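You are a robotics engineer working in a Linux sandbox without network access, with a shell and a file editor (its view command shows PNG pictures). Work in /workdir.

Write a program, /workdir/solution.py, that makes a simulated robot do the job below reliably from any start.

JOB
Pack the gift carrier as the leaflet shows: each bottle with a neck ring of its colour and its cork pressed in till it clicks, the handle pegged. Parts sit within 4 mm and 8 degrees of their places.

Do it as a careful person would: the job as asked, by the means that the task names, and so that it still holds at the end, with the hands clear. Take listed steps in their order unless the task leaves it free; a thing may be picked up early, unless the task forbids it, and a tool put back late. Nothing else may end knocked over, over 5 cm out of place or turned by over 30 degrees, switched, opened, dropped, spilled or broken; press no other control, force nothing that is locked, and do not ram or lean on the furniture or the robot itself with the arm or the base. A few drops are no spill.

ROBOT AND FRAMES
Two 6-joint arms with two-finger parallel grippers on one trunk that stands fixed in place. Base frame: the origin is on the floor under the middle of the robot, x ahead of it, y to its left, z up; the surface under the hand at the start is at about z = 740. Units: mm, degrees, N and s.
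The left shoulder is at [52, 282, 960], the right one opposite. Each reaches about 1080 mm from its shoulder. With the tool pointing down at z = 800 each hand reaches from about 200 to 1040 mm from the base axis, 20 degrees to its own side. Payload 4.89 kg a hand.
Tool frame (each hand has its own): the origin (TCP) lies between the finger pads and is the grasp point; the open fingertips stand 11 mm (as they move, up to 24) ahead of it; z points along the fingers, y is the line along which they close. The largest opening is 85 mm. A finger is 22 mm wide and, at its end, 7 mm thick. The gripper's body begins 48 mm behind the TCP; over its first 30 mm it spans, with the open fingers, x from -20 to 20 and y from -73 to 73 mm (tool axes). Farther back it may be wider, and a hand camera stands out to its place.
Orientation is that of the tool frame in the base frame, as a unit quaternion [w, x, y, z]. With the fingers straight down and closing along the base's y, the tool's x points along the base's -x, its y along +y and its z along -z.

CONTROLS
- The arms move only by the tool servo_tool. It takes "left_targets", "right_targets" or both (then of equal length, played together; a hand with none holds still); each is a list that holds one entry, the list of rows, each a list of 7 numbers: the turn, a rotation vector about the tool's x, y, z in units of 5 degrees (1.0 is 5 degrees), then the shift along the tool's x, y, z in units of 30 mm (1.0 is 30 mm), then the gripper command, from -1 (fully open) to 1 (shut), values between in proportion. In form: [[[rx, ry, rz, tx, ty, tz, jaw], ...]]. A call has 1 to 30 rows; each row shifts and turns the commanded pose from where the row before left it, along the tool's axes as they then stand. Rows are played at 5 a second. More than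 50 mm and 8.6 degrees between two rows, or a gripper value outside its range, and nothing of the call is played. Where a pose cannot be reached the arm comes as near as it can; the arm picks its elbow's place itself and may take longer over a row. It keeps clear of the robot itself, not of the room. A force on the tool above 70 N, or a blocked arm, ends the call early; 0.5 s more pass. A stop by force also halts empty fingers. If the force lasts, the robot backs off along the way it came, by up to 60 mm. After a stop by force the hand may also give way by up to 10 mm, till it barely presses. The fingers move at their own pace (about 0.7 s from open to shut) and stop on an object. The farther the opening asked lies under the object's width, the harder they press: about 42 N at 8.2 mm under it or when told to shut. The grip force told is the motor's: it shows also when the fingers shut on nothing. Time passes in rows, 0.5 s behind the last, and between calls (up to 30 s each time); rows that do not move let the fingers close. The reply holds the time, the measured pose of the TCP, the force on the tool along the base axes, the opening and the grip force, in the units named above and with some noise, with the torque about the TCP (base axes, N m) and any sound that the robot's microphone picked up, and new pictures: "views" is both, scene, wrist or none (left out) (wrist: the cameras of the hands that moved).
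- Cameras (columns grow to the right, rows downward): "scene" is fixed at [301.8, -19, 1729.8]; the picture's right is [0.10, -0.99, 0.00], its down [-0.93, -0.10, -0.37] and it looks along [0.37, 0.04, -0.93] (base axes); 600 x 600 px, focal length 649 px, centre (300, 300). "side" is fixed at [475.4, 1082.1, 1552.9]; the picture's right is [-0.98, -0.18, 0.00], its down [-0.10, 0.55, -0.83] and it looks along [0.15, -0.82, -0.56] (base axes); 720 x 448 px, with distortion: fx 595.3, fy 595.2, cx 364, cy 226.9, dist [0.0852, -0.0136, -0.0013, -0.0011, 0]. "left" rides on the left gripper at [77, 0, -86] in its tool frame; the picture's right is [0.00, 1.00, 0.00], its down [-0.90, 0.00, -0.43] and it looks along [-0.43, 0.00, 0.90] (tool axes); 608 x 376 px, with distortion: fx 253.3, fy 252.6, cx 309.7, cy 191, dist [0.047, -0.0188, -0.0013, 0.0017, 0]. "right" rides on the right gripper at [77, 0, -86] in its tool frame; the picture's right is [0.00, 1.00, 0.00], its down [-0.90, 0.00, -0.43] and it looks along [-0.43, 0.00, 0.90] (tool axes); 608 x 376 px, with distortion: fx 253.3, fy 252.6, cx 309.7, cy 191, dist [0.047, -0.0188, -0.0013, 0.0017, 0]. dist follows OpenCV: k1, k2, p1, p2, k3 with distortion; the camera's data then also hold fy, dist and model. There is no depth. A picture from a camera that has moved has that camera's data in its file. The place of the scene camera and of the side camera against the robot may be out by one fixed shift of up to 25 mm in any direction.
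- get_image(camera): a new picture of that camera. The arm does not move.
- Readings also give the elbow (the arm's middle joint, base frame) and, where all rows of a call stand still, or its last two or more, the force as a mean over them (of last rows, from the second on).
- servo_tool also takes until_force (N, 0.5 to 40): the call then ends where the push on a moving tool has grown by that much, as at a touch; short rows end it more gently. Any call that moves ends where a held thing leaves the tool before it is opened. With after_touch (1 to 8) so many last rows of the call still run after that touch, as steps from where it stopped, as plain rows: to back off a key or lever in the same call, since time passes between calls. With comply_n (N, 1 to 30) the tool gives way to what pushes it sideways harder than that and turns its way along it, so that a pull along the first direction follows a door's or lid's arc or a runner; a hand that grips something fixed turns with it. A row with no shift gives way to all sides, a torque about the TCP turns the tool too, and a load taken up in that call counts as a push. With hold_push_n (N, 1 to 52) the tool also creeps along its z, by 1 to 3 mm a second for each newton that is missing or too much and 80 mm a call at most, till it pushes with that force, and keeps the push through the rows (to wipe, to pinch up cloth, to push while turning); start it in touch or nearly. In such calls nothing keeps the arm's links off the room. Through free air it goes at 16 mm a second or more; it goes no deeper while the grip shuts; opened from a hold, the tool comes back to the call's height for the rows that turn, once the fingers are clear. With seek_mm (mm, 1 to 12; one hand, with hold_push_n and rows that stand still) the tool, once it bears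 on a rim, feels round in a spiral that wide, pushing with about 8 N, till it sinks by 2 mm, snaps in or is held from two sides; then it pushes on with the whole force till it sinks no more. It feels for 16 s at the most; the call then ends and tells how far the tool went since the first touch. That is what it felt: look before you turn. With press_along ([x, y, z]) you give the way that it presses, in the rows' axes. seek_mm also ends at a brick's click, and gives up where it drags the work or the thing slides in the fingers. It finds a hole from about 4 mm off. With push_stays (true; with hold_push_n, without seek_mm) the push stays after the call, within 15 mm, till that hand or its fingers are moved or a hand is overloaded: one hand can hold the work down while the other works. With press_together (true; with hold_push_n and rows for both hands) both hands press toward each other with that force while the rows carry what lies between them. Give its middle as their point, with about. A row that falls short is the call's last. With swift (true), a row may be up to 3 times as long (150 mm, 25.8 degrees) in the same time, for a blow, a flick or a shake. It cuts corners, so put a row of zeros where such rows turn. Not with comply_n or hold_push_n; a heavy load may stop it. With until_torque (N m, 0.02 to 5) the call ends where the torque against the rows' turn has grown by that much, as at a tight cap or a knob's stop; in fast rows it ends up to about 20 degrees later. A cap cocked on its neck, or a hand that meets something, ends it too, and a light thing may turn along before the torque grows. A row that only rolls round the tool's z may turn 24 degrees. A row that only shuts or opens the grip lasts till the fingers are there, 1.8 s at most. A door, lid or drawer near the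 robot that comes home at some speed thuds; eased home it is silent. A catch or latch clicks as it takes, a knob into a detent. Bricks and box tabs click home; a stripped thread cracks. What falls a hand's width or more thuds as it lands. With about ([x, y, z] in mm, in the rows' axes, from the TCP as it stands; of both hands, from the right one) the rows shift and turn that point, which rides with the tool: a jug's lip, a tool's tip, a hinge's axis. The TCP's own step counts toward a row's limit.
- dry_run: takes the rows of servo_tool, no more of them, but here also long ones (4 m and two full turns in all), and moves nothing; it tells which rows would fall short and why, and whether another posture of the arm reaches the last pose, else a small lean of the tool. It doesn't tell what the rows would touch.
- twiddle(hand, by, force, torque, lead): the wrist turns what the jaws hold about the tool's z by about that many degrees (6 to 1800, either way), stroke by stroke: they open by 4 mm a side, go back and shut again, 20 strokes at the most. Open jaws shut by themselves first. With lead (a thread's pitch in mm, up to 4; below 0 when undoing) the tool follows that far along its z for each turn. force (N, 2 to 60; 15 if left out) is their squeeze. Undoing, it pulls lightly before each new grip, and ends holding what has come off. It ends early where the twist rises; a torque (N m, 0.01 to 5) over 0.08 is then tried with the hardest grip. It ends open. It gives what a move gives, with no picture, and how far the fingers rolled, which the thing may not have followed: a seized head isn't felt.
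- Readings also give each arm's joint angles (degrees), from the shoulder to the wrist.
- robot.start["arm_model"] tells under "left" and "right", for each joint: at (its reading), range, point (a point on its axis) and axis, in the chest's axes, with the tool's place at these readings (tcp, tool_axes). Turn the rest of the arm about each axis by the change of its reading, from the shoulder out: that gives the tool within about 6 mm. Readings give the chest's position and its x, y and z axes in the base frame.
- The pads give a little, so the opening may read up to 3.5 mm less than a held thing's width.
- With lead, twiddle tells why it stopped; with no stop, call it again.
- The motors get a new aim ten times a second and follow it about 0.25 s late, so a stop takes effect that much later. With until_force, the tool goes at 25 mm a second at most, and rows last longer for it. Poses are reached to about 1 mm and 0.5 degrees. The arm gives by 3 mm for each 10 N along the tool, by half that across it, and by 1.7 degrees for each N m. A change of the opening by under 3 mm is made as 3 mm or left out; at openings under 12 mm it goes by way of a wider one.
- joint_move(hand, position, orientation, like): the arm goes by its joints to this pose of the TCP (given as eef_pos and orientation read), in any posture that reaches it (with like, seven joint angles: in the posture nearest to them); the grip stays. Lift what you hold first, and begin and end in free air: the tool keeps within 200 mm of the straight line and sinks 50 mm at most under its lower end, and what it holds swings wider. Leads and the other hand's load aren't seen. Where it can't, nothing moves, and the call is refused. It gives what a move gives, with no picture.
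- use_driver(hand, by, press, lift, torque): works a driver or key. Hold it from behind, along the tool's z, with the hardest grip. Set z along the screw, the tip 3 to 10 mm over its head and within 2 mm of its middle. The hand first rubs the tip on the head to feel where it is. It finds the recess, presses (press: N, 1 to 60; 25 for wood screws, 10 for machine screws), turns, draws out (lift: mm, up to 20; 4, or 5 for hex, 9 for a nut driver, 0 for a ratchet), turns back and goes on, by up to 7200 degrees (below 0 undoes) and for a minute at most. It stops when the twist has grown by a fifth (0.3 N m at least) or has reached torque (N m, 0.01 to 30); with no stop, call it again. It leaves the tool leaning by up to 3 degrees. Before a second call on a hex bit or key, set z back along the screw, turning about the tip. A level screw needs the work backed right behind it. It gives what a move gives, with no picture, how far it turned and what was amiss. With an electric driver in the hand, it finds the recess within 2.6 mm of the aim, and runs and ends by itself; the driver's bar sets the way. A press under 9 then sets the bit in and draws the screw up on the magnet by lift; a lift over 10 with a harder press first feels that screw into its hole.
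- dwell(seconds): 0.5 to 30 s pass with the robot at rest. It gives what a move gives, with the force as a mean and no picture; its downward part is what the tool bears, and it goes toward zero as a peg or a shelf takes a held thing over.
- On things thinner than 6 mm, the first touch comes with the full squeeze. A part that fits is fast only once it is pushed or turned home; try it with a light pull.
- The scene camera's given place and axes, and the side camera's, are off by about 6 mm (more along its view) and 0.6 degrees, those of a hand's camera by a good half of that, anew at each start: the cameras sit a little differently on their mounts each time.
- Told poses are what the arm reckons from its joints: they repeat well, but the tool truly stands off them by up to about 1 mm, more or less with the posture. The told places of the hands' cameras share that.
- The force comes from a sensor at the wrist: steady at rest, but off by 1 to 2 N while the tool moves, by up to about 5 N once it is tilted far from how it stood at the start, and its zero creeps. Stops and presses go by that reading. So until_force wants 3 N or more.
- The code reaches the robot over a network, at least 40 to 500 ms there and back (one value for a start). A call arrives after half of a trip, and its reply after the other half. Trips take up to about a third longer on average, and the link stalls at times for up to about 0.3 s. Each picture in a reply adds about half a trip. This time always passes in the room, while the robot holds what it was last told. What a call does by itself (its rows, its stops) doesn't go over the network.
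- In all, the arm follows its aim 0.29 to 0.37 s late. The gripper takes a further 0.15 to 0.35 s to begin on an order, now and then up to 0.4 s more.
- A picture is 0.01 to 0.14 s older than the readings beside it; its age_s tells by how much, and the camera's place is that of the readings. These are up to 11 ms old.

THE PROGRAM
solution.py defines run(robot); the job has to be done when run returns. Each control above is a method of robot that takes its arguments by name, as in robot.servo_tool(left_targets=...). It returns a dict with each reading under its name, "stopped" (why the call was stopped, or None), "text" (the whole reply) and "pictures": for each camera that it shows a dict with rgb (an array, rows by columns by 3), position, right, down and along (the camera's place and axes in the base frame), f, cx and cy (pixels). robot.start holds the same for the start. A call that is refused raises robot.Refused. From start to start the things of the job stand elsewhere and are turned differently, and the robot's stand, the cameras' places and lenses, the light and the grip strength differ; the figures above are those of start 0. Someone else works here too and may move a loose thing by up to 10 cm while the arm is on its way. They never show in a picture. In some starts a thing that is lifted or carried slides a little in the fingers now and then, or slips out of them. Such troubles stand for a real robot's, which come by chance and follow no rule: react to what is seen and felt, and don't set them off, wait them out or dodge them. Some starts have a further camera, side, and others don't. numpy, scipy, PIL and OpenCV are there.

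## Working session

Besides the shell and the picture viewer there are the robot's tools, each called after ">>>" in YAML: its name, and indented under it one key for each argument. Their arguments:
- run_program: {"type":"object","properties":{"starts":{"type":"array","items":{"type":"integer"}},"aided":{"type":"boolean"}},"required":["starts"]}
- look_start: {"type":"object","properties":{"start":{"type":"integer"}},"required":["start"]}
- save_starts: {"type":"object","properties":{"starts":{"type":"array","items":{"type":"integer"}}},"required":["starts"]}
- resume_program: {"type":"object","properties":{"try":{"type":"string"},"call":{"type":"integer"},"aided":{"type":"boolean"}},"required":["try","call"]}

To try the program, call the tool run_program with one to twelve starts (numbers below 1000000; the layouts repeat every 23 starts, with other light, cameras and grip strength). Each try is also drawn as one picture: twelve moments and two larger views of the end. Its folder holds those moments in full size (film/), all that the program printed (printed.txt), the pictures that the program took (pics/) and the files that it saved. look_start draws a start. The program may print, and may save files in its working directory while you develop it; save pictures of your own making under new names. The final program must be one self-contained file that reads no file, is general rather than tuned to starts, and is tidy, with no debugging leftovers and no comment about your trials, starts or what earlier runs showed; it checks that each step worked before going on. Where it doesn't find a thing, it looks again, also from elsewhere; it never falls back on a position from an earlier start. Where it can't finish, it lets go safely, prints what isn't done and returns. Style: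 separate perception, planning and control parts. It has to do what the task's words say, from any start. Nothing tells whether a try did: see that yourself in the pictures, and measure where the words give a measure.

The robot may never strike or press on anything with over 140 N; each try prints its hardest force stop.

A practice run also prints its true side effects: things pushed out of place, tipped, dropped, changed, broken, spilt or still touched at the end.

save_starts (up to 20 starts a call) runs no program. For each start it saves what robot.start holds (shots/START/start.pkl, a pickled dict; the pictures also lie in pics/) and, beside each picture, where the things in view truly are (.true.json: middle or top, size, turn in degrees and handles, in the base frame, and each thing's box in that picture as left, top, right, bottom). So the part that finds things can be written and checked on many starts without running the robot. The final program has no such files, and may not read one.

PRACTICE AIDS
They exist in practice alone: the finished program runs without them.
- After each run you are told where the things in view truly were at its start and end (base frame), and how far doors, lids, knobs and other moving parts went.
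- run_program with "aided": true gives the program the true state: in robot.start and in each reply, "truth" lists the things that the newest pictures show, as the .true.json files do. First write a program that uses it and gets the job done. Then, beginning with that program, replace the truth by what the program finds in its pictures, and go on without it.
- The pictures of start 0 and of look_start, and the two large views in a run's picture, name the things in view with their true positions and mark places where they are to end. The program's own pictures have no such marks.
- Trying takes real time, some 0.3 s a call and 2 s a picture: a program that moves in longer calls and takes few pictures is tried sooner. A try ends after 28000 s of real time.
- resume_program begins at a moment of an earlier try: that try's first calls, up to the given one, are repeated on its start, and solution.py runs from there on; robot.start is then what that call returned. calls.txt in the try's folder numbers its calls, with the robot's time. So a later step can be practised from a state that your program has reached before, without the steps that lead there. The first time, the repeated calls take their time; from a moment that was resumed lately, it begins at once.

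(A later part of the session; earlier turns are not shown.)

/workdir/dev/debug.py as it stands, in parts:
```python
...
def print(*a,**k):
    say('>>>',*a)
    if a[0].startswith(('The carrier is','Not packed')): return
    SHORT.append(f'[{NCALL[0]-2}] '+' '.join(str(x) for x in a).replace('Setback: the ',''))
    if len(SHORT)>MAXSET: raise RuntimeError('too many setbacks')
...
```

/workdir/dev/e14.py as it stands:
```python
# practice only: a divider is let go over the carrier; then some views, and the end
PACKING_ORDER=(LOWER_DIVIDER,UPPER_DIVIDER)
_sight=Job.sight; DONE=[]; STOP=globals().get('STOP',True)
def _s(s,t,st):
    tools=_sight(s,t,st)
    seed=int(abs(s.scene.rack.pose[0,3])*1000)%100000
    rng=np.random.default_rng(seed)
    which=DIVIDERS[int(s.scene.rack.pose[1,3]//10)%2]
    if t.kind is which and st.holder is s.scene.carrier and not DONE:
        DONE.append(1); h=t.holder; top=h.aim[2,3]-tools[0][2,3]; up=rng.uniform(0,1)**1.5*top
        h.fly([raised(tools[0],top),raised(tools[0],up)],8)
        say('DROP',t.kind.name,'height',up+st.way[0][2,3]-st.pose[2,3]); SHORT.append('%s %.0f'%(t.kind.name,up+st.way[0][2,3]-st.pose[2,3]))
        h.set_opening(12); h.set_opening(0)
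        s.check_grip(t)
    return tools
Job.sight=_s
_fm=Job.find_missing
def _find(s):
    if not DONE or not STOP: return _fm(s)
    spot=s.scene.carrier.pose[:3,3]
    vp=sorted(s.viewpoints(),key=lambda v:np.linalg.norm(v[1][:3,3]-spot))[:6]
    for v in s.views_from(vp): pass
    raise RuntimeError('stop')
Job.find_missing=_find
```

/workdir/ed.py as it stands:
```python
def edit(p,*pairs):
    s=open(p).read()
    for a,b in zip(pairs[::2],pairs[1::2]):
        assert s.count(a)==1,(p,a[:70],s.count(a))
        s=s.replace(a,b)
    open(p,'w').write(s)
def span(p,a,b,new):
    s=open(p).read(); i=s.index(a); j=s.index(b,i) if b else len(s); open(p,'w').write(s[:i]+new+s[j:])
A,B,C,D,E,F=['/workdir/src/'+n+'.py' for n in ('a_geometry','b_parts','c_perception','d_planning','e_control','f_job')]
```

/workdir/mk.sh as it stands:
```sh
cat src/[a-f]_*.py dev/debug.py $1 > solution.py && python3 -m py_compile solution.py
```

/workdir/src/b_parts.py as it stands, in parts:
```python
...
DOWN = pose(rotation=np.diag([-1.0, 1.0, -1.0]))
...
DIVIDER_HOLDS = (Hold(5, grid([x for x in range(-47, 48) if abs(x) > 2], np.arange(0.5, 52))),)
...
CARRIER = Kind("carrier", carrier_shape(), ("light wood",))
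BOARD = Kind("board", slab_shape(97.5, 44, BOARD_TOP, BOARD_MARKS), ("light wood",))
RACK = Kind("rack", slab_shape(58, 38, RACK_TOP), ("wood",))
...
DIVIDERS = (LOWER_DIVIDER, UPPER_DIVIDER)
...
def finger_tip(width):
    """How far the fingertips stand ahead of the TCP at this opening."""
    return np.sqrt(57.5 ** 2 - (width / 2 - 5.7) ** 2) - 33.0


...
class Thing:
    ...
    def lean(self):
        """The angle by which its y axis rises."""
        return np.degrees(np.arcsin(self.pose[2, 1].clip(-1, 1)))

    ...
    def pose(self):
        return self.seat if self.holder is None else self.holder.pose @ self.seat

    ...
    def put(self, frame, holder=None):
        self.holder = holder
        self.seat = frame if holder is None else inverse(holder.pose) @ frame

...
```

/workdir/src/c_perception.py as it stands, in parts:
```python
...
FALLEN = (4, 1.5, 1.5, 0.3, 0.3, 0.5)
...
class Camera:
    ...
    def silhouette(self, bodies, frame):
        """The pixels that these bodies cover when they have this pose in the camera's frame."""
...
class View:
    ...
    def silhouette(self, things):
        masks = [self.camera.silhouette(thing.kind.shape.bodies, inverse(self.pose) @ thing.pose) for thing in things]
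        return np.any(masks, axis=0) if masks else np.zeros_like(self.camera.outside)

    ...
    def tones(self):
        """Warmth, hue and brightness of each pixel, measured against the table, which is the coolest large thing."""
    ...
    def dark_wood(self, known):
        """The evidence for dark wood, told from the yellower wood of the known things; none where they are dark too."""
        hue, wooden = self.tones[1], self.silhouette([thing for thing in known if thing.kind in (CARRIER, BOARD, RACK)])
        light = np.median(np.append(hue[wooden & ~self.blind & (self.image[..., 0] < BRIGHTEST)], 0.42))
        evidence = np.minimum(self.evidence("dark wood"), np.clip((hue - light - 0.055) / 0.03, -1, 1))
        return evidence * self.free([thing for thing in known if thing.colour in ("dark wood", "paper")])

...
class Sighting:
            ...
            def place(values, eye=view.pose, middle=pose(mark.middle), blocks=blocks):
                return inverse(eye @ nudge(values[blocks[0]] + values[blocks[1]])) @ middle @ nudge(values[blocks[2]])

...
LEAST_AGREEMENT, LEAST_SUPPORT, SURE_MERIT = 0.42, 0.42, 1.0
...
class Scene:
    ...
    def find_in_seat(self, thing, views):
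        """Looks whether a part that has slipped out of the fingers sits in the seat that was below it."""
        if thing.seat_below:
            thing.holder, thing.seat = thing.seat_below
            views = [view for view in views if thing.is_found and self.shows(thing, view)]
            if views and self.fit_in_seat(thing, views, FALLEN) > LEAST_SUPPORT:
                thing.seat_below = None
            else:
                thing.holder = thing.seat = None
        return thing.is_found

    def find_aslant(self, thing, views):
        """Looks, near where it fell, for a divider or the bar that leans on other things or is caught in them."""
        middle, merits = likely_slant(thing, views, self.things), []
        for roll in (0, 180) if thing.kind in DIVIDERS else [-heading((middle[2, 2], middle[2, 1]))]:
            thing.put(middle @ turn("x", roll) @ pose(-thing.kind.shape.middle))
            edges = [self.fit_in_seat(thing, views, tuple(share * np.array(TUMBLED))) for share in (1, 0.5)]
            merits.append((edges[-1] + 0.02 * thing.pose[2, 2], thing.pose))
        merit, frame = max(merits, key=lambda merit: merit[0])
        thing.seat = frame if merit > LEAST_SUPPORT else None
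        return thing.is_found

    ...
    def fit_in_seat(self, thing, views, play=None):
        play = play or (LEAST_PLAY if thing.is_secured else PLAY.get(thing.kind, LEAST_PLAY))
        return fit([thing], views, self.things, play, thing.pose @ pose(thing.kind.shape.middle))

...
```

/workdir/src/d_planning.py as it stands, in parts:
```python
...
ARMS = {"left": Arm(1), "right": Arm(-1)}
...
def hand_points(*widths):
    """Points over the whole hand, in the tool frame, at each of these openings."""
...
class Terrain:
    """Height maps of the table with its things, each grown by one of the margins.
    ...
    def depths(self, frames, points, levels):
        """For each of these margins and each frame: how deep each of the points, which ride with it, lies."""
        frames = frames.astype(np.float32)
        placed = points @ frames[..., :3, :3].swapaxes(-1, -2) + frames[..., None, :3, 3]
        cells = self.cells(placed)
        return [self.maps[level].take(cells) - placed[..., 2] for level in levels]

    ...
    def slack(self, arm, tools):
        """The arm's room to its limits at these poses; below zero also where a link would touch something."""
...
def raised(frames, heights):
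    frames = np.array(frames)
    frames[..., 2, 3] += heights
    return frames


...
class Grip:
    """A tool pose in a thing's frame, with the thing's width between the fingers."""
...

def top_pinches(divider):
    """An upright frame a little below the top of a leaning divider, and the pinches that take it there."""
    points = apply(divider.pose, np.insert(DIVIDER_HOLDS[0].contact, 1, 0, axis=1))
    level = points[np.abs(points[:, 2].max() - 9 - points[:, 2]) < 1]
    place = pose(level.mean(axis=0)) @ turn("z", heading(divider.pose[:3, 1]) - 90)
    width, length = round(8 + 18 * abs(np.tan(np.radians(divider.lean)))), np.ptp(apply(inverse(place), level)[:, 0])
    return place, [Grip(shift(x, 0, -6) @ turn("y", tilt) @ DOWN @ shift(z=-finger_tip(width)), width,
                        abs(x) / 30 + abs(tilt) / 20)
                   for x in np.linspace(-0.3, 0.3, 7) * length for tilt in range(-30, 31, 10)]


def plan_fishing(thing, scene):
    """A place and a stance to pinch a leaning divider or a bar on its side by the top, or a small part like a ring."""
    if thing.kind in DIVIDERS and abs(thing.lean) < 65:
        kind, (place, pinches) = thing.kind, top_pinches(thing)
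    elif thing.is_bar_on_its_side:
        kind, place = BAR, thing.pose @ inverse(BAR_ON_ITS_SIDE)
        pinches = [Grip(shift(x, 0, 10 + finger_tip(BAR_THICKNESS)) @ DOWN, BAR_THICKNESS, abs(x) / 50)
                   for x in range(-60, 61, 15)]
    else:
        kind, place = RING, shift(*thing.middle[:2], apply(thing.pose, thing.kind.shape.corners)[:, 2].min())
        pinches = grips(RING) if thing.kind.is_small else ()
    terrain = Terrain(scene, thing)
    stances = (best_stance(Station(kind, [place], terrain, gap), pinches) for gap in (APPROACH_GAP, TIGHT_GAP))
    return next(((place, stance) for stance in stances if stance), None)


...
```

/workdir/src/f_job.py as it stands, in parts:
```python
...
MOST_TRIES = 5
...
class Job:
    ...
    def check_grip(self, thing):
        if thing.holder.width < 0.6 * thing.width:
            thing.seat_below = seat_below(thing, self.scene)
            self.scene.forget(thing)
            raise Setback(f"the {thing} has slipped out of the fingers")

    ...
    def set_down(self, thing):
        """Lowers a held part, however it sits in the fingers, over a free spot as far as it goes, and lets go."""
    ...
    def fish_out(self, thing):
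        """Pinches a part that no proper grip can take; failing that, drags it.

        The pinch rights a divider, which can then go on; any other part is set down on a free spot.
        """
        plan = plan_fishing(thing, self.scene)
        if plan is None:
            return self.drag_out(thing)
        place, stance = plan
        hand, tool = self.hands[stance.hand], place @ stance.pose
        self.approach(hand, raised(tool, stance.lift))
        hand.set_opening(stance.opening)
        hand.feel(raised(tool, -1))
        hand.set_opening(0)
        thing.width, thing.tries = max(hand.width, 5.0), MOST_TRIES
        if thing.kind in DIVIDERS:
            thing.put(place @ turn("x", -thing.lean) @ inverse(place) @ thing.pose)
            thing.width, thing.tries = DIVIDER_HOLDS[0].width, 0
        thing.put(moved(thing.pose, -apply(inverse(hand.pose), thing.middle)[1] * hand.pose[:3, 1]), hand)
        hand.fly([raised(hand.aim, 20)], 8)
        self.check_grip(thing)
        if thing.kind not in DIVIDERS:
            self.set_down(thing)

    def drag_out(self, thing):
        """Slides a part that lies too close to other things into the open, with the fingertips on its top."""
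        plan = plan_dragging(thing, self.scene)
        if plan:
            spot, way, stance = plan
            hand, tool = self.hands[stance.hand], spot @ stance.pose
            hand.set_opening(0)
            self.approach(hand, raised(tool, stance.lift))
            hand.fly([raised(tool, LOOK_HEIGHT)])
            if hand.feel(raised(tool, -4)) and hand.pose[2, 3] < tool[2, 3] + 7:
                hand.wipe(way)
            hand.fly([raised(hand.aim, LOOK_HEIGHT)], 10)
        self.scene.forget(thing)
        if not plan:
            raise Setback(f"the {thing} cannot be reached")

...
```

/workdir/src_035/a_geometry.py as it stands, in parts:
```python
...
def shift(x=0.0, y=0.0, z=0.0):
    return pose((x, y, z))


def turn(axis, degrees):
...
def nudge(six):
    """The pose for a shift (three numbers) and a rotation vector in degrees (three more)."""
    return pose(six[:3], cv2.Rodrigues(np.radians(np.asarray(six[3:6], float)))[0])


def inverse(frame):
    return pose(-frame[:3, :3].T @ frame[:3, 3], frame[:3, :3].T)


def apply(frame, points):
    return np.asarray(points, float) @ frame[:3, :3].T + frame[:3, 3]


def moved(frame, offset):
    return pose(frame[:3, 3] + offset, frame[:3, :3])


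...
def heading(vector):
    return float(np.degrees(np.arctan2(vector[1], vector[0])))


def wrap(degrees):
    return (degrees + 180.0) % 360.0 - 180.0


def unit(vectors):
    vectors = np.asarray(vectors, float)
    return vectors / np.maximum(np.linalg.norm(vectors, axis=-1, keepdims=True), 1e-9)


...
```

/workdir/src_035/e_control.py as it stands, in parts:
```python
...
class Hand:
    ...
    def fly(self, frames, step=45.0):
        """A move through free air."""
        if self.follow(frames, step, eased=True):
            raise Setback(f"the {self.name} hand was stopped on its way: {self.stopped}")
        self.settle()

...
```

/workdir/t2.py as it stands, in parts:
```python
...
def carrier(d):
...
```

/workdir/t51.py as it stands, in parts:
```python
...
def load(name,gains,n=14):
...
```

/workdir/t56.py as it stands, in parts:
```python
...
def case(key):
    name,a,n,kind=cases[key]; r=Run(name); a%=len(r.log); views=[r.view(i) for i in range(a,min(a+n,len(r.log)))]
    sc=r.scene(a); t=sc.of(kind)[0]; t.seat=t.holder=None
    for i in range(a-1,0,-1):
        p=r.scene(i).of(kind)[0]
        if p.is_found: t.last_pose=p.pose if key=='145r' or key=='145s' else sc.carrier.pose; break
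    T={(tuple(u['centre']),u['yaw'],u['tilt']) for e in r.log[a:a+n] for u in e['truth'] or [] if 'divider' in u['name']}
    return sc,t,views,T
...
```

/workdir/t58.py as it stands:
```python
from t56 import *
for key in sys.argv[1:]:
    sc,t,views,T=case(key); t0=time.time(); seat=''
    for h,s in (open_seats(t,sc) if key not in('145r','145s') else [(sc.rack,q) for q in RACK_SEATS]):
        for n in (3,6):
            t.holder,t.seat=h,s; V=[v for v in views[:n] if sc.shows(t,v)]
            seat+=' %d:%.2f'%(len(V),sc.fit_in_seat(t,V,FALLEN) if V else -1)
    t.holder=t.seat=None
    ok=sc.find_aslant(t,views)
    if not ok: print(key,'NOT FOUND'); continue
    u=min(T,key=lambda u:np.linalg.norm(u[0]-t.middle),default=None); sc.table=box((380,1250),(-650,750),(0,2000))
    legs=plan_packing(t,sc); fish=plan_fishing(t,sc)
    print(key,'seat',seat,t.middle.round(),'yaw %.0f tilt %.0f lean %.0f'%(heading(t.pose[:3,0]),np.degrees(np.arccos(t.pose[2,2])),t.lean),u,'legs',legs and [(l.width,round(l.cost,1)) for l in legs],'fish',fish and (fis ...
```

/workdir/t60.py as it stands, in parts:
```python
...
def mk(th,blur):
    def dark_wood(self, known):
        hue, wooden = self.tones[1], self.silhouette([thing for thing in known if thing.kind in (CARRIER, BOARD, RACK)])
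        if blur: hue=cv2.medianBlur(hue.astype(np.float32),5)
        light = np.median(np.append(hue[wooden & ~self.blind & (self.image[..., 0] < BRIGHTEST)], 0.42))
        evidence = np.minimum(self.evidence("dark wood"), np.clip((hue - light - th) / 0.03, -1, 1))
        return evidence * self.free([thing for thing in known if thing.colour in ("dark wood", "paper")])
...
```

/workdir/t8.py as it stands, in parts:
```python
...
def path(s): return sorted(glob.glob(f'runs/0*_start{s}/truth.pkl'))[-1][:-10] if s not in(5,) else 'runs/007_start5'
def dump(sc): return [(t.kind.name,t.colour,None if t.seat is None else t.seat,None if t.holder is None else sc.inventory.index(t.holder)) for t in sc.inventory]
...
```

```bash
cd /workdir; export OMP_NUM_THREADS=1; python3 - <<'EOF'
from ed import *
edit(C,'''        hue, wooden = self.tones[1], self.silhouette([thing for thing in known if thing.kind in (CARRIER, BOARD, RACK)])
''','''        hue = cv2.medianBlur(self.tones[1].astype(np.float32), 5)
        wooden = self.silhouette([thing for thing in known if thing.kind in (CARRIER, BOARD, RACK)])
''','(hue - light - 0.055)','(hue - light - 0.04)',
'for share in (1, 0.5)]','for share in (2, 1, 0.5)]',
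'edges[-1] + 0.02 * thing.pose[2, 2]','edges[-1] + 0.03 * thing.pose[2, 2]',
'self.fit_in_seat(thing, views, FALLEN) > LEAST_SUPPORT:','self.fit_in_seat(thing, views, FALLEN) > LEAST_SUPPORT + 0.07 * (thing.kind in DIVIDERS):')
edit(A,'''def wrap(degrees):''','''def elevation(direction):
    return float(np.degrees(np.arcsin(np.clip(direction[2], -1, 1))))


def wrap(degrees):''')
edit(B,'return np.degrees(np.arcsin(self.pose[2, 1].clip(-1, 1)))','return elevation(self.pose[:3, 1])')
edit(D,'''    return place, [Grip(shift(x, 0, -6) @ turn("y", tilt) @ DOWN @ shift(z=-finger_tip(width)), width,
                        abs(x) / 30 + abs(tilt) / 20)
                   for x in np.linspace(-0.3, 0.3, 7) * length for tilt in range(-30, 31, 10)]
''','''    choices = itertools.product(np.linspace(-0.3, 0.3, 7) * length, range(-8, 9, 4), range(-30, 31, 10))
    return place, [Grip(shift(x, 0, -6) @ turn("x", roll) @ turn("y", tilt) @ DOWN @ shift(z=-finger_tip(width)), width,
                        abs(x) / 30 + abs(roll) / 20 + abs(tilt) / 20) for x, roll, tilt in choices]
''')
edit(F,'''            thing.put(place @ turn("x", -thing.lean) @ inverse(place) @ thing.pose)
''','''            roll = elevation(tool[:3, 1]) * np.sign(stance.pose[1, 1]) - thing.lean
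            thing.put(place @ turn("x", roll) @ inverse(place) @ thing.pose)
''')
EOF
sed -i 's/fish\[1\].pose\[2,2\].round(2))/fish[1].pose[2,:3].round(2))/' t58.py
(python3 t58.py 154 148 141 142 150 152 145r 145s > o1.txt 2>&1 &) ; python3 t58.py 128 140 144 145 146 149 153 157 > o2.txt 2>&1; sleep 25; cat o1.txt o2.txt
```

```text
154 seat  3:0.16 5:0.16 [845. 222. 766.] yaw -55 tilt 47 lean 47 ((844.0, 222.0, 767.0), 126.0, 48) legs None fish None 9s
148 seat  3:0.18 4:0.20 [894. 117. 797.] yaw -94 tilt 15 lean 1 ((891.0, 117.0, 801.0), -91.0, 162) legs [(5, np.float64(3.1))] fish (24.0, array([-16.,  -2.,  18.]), array([ 0.17, -0.07, -0.98])) 6s
141 seat  3:0.20 5:0.21 [822. 263. 767.] yaw -56 tilt 49 lean -49 ((821.0, 262.0, 767.0), 124.0, 48) legs None fish None 9s
142 seat  2:0.15 5:0.18 [847. -32. 773.] yaw 141 tilt 94 lean 63 ((847.0, -32.0, 773.0), -39.0, 94) legs None fish None 11s
150 seat  2:0.22 3:0.21 [774.  91. 764.] yaw -54 tilt 49 lean -49 ((774.0, 89.0, 767.0), -55.0, 48) legs None fish None 11s
152 seat  3:0.24 6:0.21 [765.  50. 766.] yaw 94 tilt 47 lean -47 ((764.0, 51.0, 767.0), 94.0, 48) legs None fish None 11s
145r seat  2:0.30 4:0.37 2:0.59 4:0.55 [638. 327. 778.] yaw 110 tilt 8 lean -1 ((637.0, 326.0, 778.0), -69.0, 8) legs [(5, np.float64(3.6))] fish (24.0, array([ 0.,  0., 18.]), array([ 0.,  0., -1.])) 5s
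145s seat  2:0.30 4:0.37 2:0.59 4:0.55 [637. 327. 778.] yaw -70 tilt 8 lean 1 ((637.0, 326.0, 778.0), -69.0, 8) legs [(5, np.float64(3.6))] fish (24.0, array([ 0.,  0., 18.]), array([ 0.,  0., -1.])) 7s
128 seat  3:0.18 5:0.18 [939. 178. 772.] yaw -41 tilt 30 lean -30 ((939.0, 177.0, 771.0), 138.0, 30) legs None fish (34.0, array([ 9., -0., 18.]), array([ 0.,  0., -1.])) 10s
140 seat  3:0.21 5:0.17 [849. 146. 801.] yaw -177 tilt 18 lean 1 ((850.0, 146.0, 802.0), 3.0, 162) legs [(5, np.float64(4.2))] fish (24.0, array([14., -0., 18.]), array([-0.17,  0.  , -0.98])) 6s
144 seat  3:0.28 6:0.34 [797.   6. 803.] yaw 2 tilt 18 lean 0 ((797.0, 6.0, 801.0), -178.0, 162) legs [(5, np.float64(4.0))] fish (24.0, array([-14.,   0.,  18.]), array([ 0.17,  0.  , -0.98])) 5s
145 seat  3:0.27 5:0.24 [622. 128. 811.] yaw -69 tilt 50 lean 1 ((622.0, 129.0, 811.0), -69.0, 131) legs [(5, np.float64(3.9))] fish (24.0, array([ 0.,  0., 18.]), array([ 0.,  0., -1.])) 5s
146 seat  3:0.26 6:0.27 [806.   9. 803.] yaw -179 tilt 19 lean -1 ((806.0, 9.0, 802.0), -179.0, 162) legs [(5, np.float64(4.4))] fish (24.0, array([14.,  0., 18.]), array([ 0.17,  0.  , -0.98])) 6s
149 seat  3:0.29 4:0.33 [593.  53. 804.] yaw 42 tilt 18 lean -0 ((593.0, 54.0, 801.0), 42.0, 162) legs [(5, np.float64(1.9))] fish (24.0, array([14.,  0., 18.]), array([ 0.17,  0.  , -0.98])) 5s
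153 seat  3:0.42 6:0.31 [827. 108. 801.] yaw -170 tilt 19 lean -0 ((827.0, 108.0, 802.0), -170.0, 162) legs [(5, np.float64(3.0))] fish (24.0, array([11.,  0., 18.]), array([ 0.17,  0.  , -0.98])) 7s
157 seat  3:0.29 6:0.26 [798. 176. 773.] yaw 17 tilt 0 lean -0 None legs [(5, np.float64(4.1))] fish (24.0, array([-19.,  -3.,  18.]), array([ 0.  ,  0.14, -0.99])) 6s
```

```bash
cd /workdir; export OMP_NUM_THREADS=1; cat > t61.py <<'EOF'
from t56 import *
for key in sys.argv[1:]:
    fn=f'scenes/slant_{key}.pkl'
    sc,t,views,T=case(key)
    if os.path.exists(fn): t.put(pickle.load(open(fn,'rb')))
    else: sc.find_aslant(t,views); pickle.dump(t.pose,open(fn,'wb'))
    ter=Terrain(sc,t); place,P=top_pinches(t); print(key,P[0].width,apply(inverse(sc.carrier.pose),place[:3,3]), heading(place[:3,0])-heading(sc.carrier.pose[:3,0]),t.lean)
    op=P[0].width+7
    res=[]
    for g in P:
        for s in t.kind.symmetries:
            tool=place@s@g.pose; pts=hand_points(op); d=ter.depths(tool[None],pts,[0])[0][0]
            res.append(((d>0).sum(),g.pose[0,3].round(),np.degrees(np.arcsin(tool[2,:2])).round(),pts[d>0].mean(0).round() if (d>0).any() else 0, [float(ter.slack(a,tool[None])[0].round()) for a in ARMS.values()]))
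    for r in sorted(res,key=lambda r:r[0])[:6]: print('  ',r)
EOF
python3 t61.py 141 154 150 152
```

```text
141 29 [ 6.55 -6.88 34.42] -134.77022123489576 -48.76462984975773
   (np.int64(3), np.float64(0.0), array([ 0., -4.]), array([-14., -49., -25.], dtype=float32), [134.0, -94.0])
   (np.int64(3), np.float64(0.0), array([0., 4.]), array([ 14.,  49., -25.], dtype=float32), [149.0, -94.0])
   (np.int64(3), np.float64(15.0), array([-10.,   0.]), array([ 10.,  34., -62.], dtype=float32), [156.0, -117.0])
   (np.int64(4), np.float64(15.0), array([-10.,   4.]), array([-14., -53., -47.], dtype=float32), [169.0, -98.0])
   (np.int64(5), np.float64(-15.0), array([10., -4.]), array([  2.,  39., -54.], dtype=float32), [139.0, -98.0])
   (np.int64(6), np.float64(0.0), array([ 0., -8.]), array([ 18.,  23., -77.], dtype=float32), [132.0, -76.0])
154 27 [-7.07  6.93 35.32] -134.68611049816263 46.99099796012312
   (np.int64(2), np.float64(15.0), array([-10.,   0.]), array([  20.,   35., -100.], dtype=float32), [94.0, -84.0])
   (np.int64(4), np.float64(0.0), array([ 0., -4.]), array([-14., -48., -26.], dtype=float32), [105.0, -105.0])
   (np.int64(4), np.float64(0.0), array([0., 4.]), array([ 14.,  48., -26.], dtype=float32), [105.0, -105.0])
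   (np.int64(5), np.float64(0.0), array([0., 0.]), array([ 14.,  46., -30.], dtype=float32), [117.0, -85.0])
   (np.int64(6), np.float64(-15.0), array([10., -4.]), array([  3.,  21., -66.], dtype=float32), [82.0, -103.0])
   (np.int64(6), np.float64(-5.0), array([10.,  0.]), array([ 30.,  36., -49.], dtype=float32), [124.0, -88.0])
150 29 [ 8.03 -7.09 33.69] -132.87019973796498 -49.16022718356714
   (np.int64(5), np.float64(9.0), array([0., 0.]), array([  0., -45., -78.], dtype=float32), [121.0, 32.0])
   (np.int64(7), np.float64(15.0), array([-10.,   0.]), array([ 21.,  36., -98.], dtype=float32), [155.0, 33.0])
   (np.int64(8), np.float64(0.0), array([ 0., -4.]), array([-16., -46., -44.], dtype=float32), [84.0, 51.0])
   (np.int64(8), np.float64(0.0), array([0., 4.]), array([ 16.,  46., -44.], dtype=float32), [139.0, 51.0])
   (np.int64(9), np.float64(-15.0), array([10., -4.]), array([ -2.,   2., -63.], dtype=float32), [88.0, 52.0])
   (np.int64(9), np.float64(0.0), array([ 0., -8.]), array([ 11.,  24., -71.], dtype=float32), [81.0, 70.0])
152 27 [-6.53 -6.65 35.05] 135.33275563815795 -46.926175682724924
   (np.int64(1), np.float64(0.0), array([ 0., -4.]), array([ 14., -53., -36.], dtype=float32), [116.0, 64.0])
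   (np.int64(1), np.float64(0.0), array([0., 4.]), array([-14.,  53., -36.], dtype=float32), [116.0, 64.0])
   (np.int64(1), np.float64(15.0), array([-10.,   0.]), array([  20.,  -35., -104.], dtype=float32), [148.0, 66.0])
   (np.int64(3), np.float64(-15.0), array([10.,  4.]), array([ 14., -53., -44.], dtype=float32), [132.0, 49.0])
   (np.int64(3), np.float64(15.0), array([-10.,  -4.]), array([-14.,  53., -44.], dtype=float32), [132.0, 49.0])
   (np.int64(4), np.float64(0.0), array([0., 0.]), array([ 14., -46., -26.], dtype=float32), [133.0, 81.0])
```

```bash
cd /workdir; export OMP_NUM_THREADS=1; cat > t62.py <<'EOF'
from t56 import *
for key in sys.argv[1:]:
    fn=f'scenes/slant_{key}.pkl'
    sc,t,views,T=case(key)
    if os.path.exists(fn): t.put(pickle.load(open(fn,'rb')))
    else: sc.find_aslant(t,views); pickle.dump(t.pose,open(fn,'wb'))
    ter=Terrain(sc,t); place,P=top_pinches(t); w0=P[0].width; print(key,w0)
    res=[]
    for x,yaw,roll,tilt in itertools.product((-10,-5,0,5,10),(-15,-10,-5,0,5,10,15),(-4,0,4),(-10,-5,0,5,10)):
        w=w0+round(abs(yaw)*.2)
        g=shift(x,0,-6)@turn('z',yaw)@turn('x',roll)@turn('y',tilt)@DOWN@shift(z=-finger_tip(w))
        for s in t.kind.symmetries:
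            tool=place@s@g; pts=hand_points(w,w+7); d=ter.depths(tool[None],pts,[0,1])
            res.append((int((d[0][0]>0).sum()),int((d[1][0]>0).sum()),x,yaw,roll,tilt))
    print(sum(r[0]==0 for r in res),sorted(res)[:10]); print('  noroll',sorted(r for r in res if r[4]==0 and r[5]%10==0)[:6])
EOF
python3 t62.py 141 154 150 152 142
```

```text
141 29
6 [(0, 2, 10, -5, 4, -5), (0, 3, 5, -5, 4, 0), (0, 7, 5, 0, 0, 0), (0, 13, -5, -5, 4, 5), (0, 13, 5, -5, -4, -5), (0, 14, 10, 0, 0, -5), (1, 3, 0, -10, 0, 0), (1, 6, 0, -5, 4, 0), (1, 7, 10, -5, 0, -5), (1, 8, 10, 0, 4, -5)]
  noroll [(0, 7, 5, 0, 0, 0), (1, 3, 0, -10, 0, 0), (2, 3, 5, -5, 0, 0), (3, 8, 0, -15, 0, 0), (3, 14, 5, -15, 0, 0), (4, 4, 5, -10, 0, 0)]
154 27
9 [(0, 0, 10, -5, 4, -5), (0, 1, 5, -5, 4, 0), (0, 6, 0, -5, 4, 0), (0, 9, -5, -5, 4, 5), (0, 11, 5, -5, -4, -5), (0, 12, 5, 0, 0, 0), (0, 16, 10, 0, 4, -5), (0, 19, -10, 0, -4, 5), (0, 21, 10, 0, 0, -5), (1, 2, 0, -10, 0, 0)]
  noroll [(0, 12, 5, 0, 0, 0), (1, 2, 0, -10, 0, 0), (2, 3, 5, -5, 0, 0), (2, 15, 5, -15, 0, 0), (3, 8, 0, -15, 0, 0), (4, 4, 5, -10, 0, 0)]
150 29
5 [(0, 0, 5, -5, 4, 0), (0, 3, 10, -10, 4, -5), (0, 7, -5, -5, -4, 0), (0, 7, 0, -10, 4, 0), (0, 12, 10, -5, 4, -5), (2, 4, 5, -15, 0, 0), (2, 6, 5, -10, 4, 0), (2, 7, 0, -15, 0, 0), (2, 19, 0, -5, 4, 0), (2, 21, 10, -5, 0, -5)]
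  noroll [(2, 4, 5, -15, 0, 0), (2, 7, 0, -15, 0, 0), (3, 4, 5, -10, 0, 0), (3, 7, 5, -5, 0, 0), (4, 9, 10, -10, 0, 0), (4, 10, 0, -10, 0, 0)]
152 27
7 [(0, 3, 5, 0, 0, 0), (0, 3, 5, 5, -4, 0), (0, 3, 10, 5, -4, -5), (0, 7, 10, 0, -4, -5), (0, 10, -10, 0, 4, 5), (0, 10, 10, 0, 0, -5), (0, 11, 5, 5, 4, -5), (1, 2, 0, 10, 0, 0), (1, 2, 10, 5, 0, -5), (1, 5, -5, 10, 0, 5)]
  noroll [(0, 3, 5, 0, 0, 0), (1, 2, 0, 10, 0, 0), (2, 3, 5, 5, 0, 0), (2, 8, 0, 5, 0, 0), (3, 8, 0, 15, 0, 0), (4, 8, 5, 10, 0, 0)]
142 43
0 [(21, 45, -10, 15, 4, -10), (25, 47, -10, 15, 0, -10), (26, 47, -10, 15, -4, -10), (27, 49, 10, 15, 0, 0), (27, 54, 10, 15, 4, 5), (27, 56, 10, 15, 4, 0), (28, 53, 10, 15, -4, 0), (28, 57, 10, 15, 0, -5), (29, 58, 10, 15, -4, -5), (29, 58, 10, 15, -4, 10)]
  noroll [(25, 47, -10, 15, 0, -10), (27, 49, 10, 15, 0, 0), (32, 60, -10, 15, 0, 0), (33, 58, 10, 15, 0, 10), (35, 61, -10, 10, 0, -10), (37, 72, 10, 15, 0, -10)]
```

```bash
cd /workdir; export OMP_NUM_THREADS=1; python3 - <<'EOF'
from ed import *
edit(A,'''def elevation(direction):
    return float(np.degrees(np.arcsin(np.clip(direction[2], -1, 1))))


''','')
edit(B,'return elevation(self.pose[:3, 1])','return np.degrees(np.arcsin(self.pose[2, 1].clip(-1, 1)))')
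span(D,'def top_pinches','def plan_fishing','''def top_pinches(divider):
    """An upright frame a little below the top of a leaning divider, and the pinches that take it there."""
    points = apply(divider.pose, np.insert(DIVIDER_HOLDS[0].contact, 1, 0, axis=1))
    level = points[np.abs(points[:, 2].max() - 9 - points[:, 2]) < 1]
    place = pose(level.mean(axis=0)) @ turn("z", heading(divider.pose[:3, 1]) - 90)
    width, length = round(8 + 18 * abs(np.tan(np.radians(divider.lean)))), np.ptp(apply(inverse(place), level)[:, 0])
    slants = list(itertools.product((-4, 0, 4), (-20, -10, -5, 0, 5, 10, 20), (-5, 0, 5)))
    return place, [Grip(nudge((x, 0, -6, *slant)) @ DOWN @ shift(z=-finger_tip(width)), width,
                        abs(x) / 30 + np.abs(slant).sum() / 30)
                   for x in (-25, -15, -10, -5, 0, 5, 10, 15, 25) if abs(x) <= 0.3 * length for slant in slants]


def pinched(thing, spot, tool):
    """The pose of a part once the pads have drawn it to their middle, and have righted it if it is a divider."""
    frame, normal = thing.pose, tool[:3, 1]
    if thing.kind in DIVIDERS:
        axis = np.cross(frame[:3, 1], normal * np.sign(normal @ frame[:3, 1]))
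        frame = nudge([*spot, *unit(axis) * np.degrees(np.arcsin(np.linalg.norm(axis)))]) @ pose(-spot) @ frame
    return moved(frame, -apply(inverse(tool) @ frame, thing.kind.shape.middle)[1] * normal)


''')
span(F,'        thing.width, thing.tries = max(hand.width, 5.0), MOST_TRIES','    def drag_out','''        is_righted = thing.kind in DIVIDERS
        thing.width, thing.tries = (DIVIDER_HOLDS[0].width, 0) if is_righted else (max(hand.width, 5.0), MOST_TRIES)
        thing.put(pinched(thing, place[:3, 3], hand.pose), hand)
        hand.fly([raised(hand.aim, 20)], 8)
        self.check_grip(thing)
        if not is_righted:
            self.set_down(thing)

''')
EOF
(python3 t58.py 154 141 142 > o1.txt 2>&1 &) ; python3 t58.py 150 152 128 > o2.txt 2>&1; sleep 5; cat o1.txt o2.txt; cat dev/debug.py
```

```text
154 seat  3:0.16 5:0.16 [845. 222. 766.] yaw -55 tilt 47 lean 47 ((844.0, 222.0, 767.0), 126.0, 48) legs None fish (43.0, array([-5.,  2., 18.]), array([ 0.  ,  0.07, -1.  ])) 11s
141 seat  3:0.20 5:0.21 [822. 263. 767.] yaw -56 tilt 49 lean -49 ((821.0, 262.0, 767.0), 124.0, 48) legs None fish (45.0, array([ 5., -2., 18.]), array([ 0.  ,  0.07, -1.  ])) 10s
142 seat  2:0.15 5:0.18 [847. -32. 773.] yaw 141 tilt 94 lean 63 ((847.0, -32.0, 773.0), -39.0, 94) legs None fish None 13s
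150 seat  2:0.22 3:0.21 [774.  91. 764.] yaw -54 tilt 49 lean -49 ((774.0, 89.0, 767.0), -55.0, 48) legs None fish (36.0, array([ 5., -2., 18.]), array([ 0.  ,  0.07, -1.  ])) 12s
152 seat  3:0.24 6:0.21 [765.  50. 766.] yaw 94 tilt 47 lean -47 ((764.0, 51.0, 767.0), 94.0, 48) legs None fish (43.0, array([-5., -2., 18.]), array([ 0.  , -0.07, -1.  ])) 11s
128 seat  3:0.18 5:0.18 [939. 178. 772.] yaw -41 tilt 30 lean -30 ((939.0, 177.0, 771.0), 138.0, 30) legs None fish (34.0, array([ 8.,  0., 18.]), array([ 0.09, -0.  , -1.  ])) 13s

# ---- debug wrapper (not part of the solution) ----
import pickle,sys,traceback,time as _time,builtins
np.set_printoptions(precision=1,suppress=True,linewidth=200)
LOG=[]; JOB=[]; NCALL=[0]; LINES=[]; SHORT=[]; LAST=[None]; MAXSET=globals().get("MAXSET",9)
def say(*a): LINES.append(' '.join(str(x) for x in a))
def print(*a,**k):
    say('>>>',*a)
    if a[0].startswith(('The carrier is','Not packed')): return
    SHORT.append(f'[{NCALL[0]-2}] '+' '.join(str(x) for x in a).replace('Setback: the ',''))
    if len(SHORT)>MAXSET: raise RuntimeError('too many setbacks')
def six(T): return np.concatenate([T[:3,3],rotation_vector(T)])
def snap():
    if not JOB: return None
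    sc=JOB[0].scene
    return [(None if t.seat is None else t.seat.copy(), None if t.holder is None else t.holder.name if isinstance(t.holder,Hand) else sc.inventory.index(t.holder)) for t in sc.inventory]
def _wrap(cls,name,after=None,before=None):
    if not hasattr(cls,name): return
    f=getattr(cls,name)
    def g(self,*a,**k):
        c=before(self,*a,**k) if before else None
        r=f(self,*a,**k)
        if after: after(self,r,c,*a,**k)
        return r
    setattr(cls,name,g)
_wrap(Job,'__init__',lambda s,r,c,*a:JOB.append(s))
def _read(s,r,c,reply):
    NCALL[0]+=1; s.torque=np.array(reply[s.name+'_ft_torque']); s.reply=LAST[0]=reply
    extra=[l for l in reply['text'].split('\n') if not l.startswith(('left','right','time_s','chest','stopped in row'))]
    st=reply['stopped']
    if NCALL[0]>2 and ((st and 'as was asked' not in st) or any(w in reply['text'].lower() for w in ('sound','click','thud','heard'))): say('      !',NCALL[0]-2,st and st[:150],'|',' '.join(extra)[:300],[k for k in reply if not k.startswith(('left','right','chest'))] if 'KEYS' in globals() else '')
_wrap(Hand,'read',_read)
def _look(s,v,c):
    v.index=len(LOG); v.truth=s.reply.get('truth')
    LOG.append(dict(hand=s.name,pic=s.picture,tool=v.tool,width=s.width,mount=s.camera.mount.copy(),state=snap(),call=NCALL[0]-2,truth=v.truth,poses={n:h.pose for n,h in JOB[0].hands.items()}))
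_wrap(Hand,'look',_look)
def _err(t,v):
    if not v.truth or not t.is_found: return ''
    key={'handle bar':'bar','slot-up divider':'divider','slot-down divider':'divider'}.get(t.kind.name,t.kind.name)
    U=[u for u in v.truth if key in u['name'] and (key!='bottle' or 'carrier' not in u['name'])]
    if not U: return ''
    u=min(U,key=lambda u:np.linalg.norm(u['centre']-t.middle)); d=t.middle-u['centre']
    return '' if np.linalg.norm(d)>40 else f'ERR{d} tilt {u["tilt"]}/{np.degrees(np.arccos(min(1,abs(t.pose[2,2])))):.1f}'
_wrap(Hand,'feel',lambda s,r,c,T,*a,**k:say('    feel',NCALL[0]-2,'HIT' if r else 'free',s.pose[:3,3]-T[:3,3],'F',s.force,'M',(s.torque*1000).round().astype(int)))
_wrap(Hand,'set_opening',lambda s,r,c,*a,**k:say('    open',round(s.opening),s.width,'grip',s.reply[s.name+'_finger_force'],'F',s.force) if s.opening==0 else None)
def _delta(t,c): 
    P=t.pose; return np.concatenate([t.middle-apply(c,t.kind.shape.middle),rotation_vector(P@inverse(c))])
FITS=[]; _fit=fit
def fit(group,views,others,sigmas,axes=None):
    r=_fit(group,views,others,sigmas,axes); FITS.append((r,group[0].seat.copy())); return r
FOUND=[]
_wrap(Scene,'best_pose',lambda s,r,c,*a:FOUND.append(r))
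def _refit(s,r,c,t,v):
    q=('e%.2f c%.2f'%(FOUND[-1].edges,FOUND[-1].colour) if len(FOUND)>c[2] else 'unseen') if t.holder is None else ('e%.2f'%FITS[-1][0] if len(FITS)>c[1] and np.allclose(FITS[-1][1],t.seat) else 'unseen')
    say(f'    v{v.index} {t.kind.name} {"ok" if r else "GONE"}',_delta(t,c[0]),q,_err(t,v))
_wrap(Scene,'refit',_refit,lambda s,t,*a,**k:(t.pose.copy(),len(FITS),len(FOUND)))
def _inhand(s,r,c,t,v):
    if len(FITS)==c[1]: return say(f'    v{v.index} hand unseen')
    say(f'    v{v.index} hand','SLID' if r else '',six(t.seat@inverse(c[0])),'e%.2f alt %.2f'%(FITS[-2][0],FITS[-1][0]),six(FITS[-1][1]@inverse(c[0]))[[0,2,4]],'w',t.holder.width,'F',t.holder.force,_err(t,v))
_wrap(Scene,'fit_in_hand',_inhand,lambda s,t,*a,**k:(t.seat.copy(),len(FITS)))
def _aside(s,r,c,t,v):
    v=v[0]
    say(f'    v{v.index} aside','SLID' if r else '',' '.join('e%.2f %s'%(e,six(st@inverse(c[0]))[[0,2,4]]) for e,st in (FITS[-4],FITS[-1])),_err(t,v))
_wrap(Scene,'fit_from_both_hands',_aside,lambda s,t,*a,**k:(t.seat.copy(),len(FITS)))
_wrap(Scene,'search',lambda s,r,c,views,*a:say('  search',len(views),[(str(t),np.round(t.middle).tolist(),round(t.pose[2,2],1)) if t.is_found else str(t) for t in c] if len(c)<4 else s.missing and [str(t) for t in s.missing]),lambda s,*a:s.missing)
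_wrap(Hand,'push',lambda s,r,c,*a:say('    push','BLOCKED' if r else 'ok','F',s.force,'M',(s.torque*1000).round().astype(int)))
_wrap(Hand,'press_down',lambda s,r,c,*a:say('    press',r,s.heard,'F',s.force))
_wrap(Job,'press_in',None,lambda s,t:say(f'PRESS call {NCALL[0]-2}'))
_wrap(Job,'centre',lambda s,r,c,t:say('  centred',six(t.seat)),lambda s,t:say(f'CENTRE call {NCALL[0]-2}'))
def _tl(T): return '%+.0f/%.0f'%(np.degrees(np.arcsin(T[2,0])),heading(-T[:3,0]))
_wrap(Job,'take',None,lambda s,t,l:say(f'TAKE {t} {t.pose[:3,3]} call {NCALL[0]-2} t{LAST[0]["time_s"]:.0f} {l.hand} c{l.cost:.1f} {_tl(t.pose@l.take)}>{_tl(l.end.pose@l.leave)} tip',apply(l.leave,[0,0,finger_tip(l.width)])))
_wrap(Job,'leave',None,lambda s,t,l:say(f'  LEAVE {l.end.pose[:3,3]} on {l.end.holder} call {NCALL[0]-2}'))
_wrap(Job,'release',None,lambda s,t,st:say('  reached',six(inverse(st.present_way()[-1])@t.pose),'F',t.holder.force))
_run=run
def run(robot):
    try: _run(robot)
    except Exception as e: say(traceback.format_exc()); SHORT.append(repr(e)[:200])
    open('log.txt','w').write('\n'.join(LINES)+'\n')
    builtins.print(' '.join(SHORT)[:500], '| packed', sum(t.is_packed for t in JOB[0].scene.inventory),'home',sum(t.is_home for t in JOB[0].scene.inventory))
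    pickle.dump((LOG,snap()),open('log.pkl','wb'))
_wrap(Scene,'confirm_seat',lambda s,r,c,t,v:say(f'    confirm {t.kind.name} {r} share %.2f'%c[1],[round(e,2) for e,_ in FITS[c[0]:]]),lambda s,t,v:(len(FITS),v.edges(t,s.things)[2]))
```

```bash
cd /workdir; (echo "STOP=False"; cat dev/e14.py) > dev/e15.py; sh mk.sh dev/e15.py
```

```text
(no output)
```

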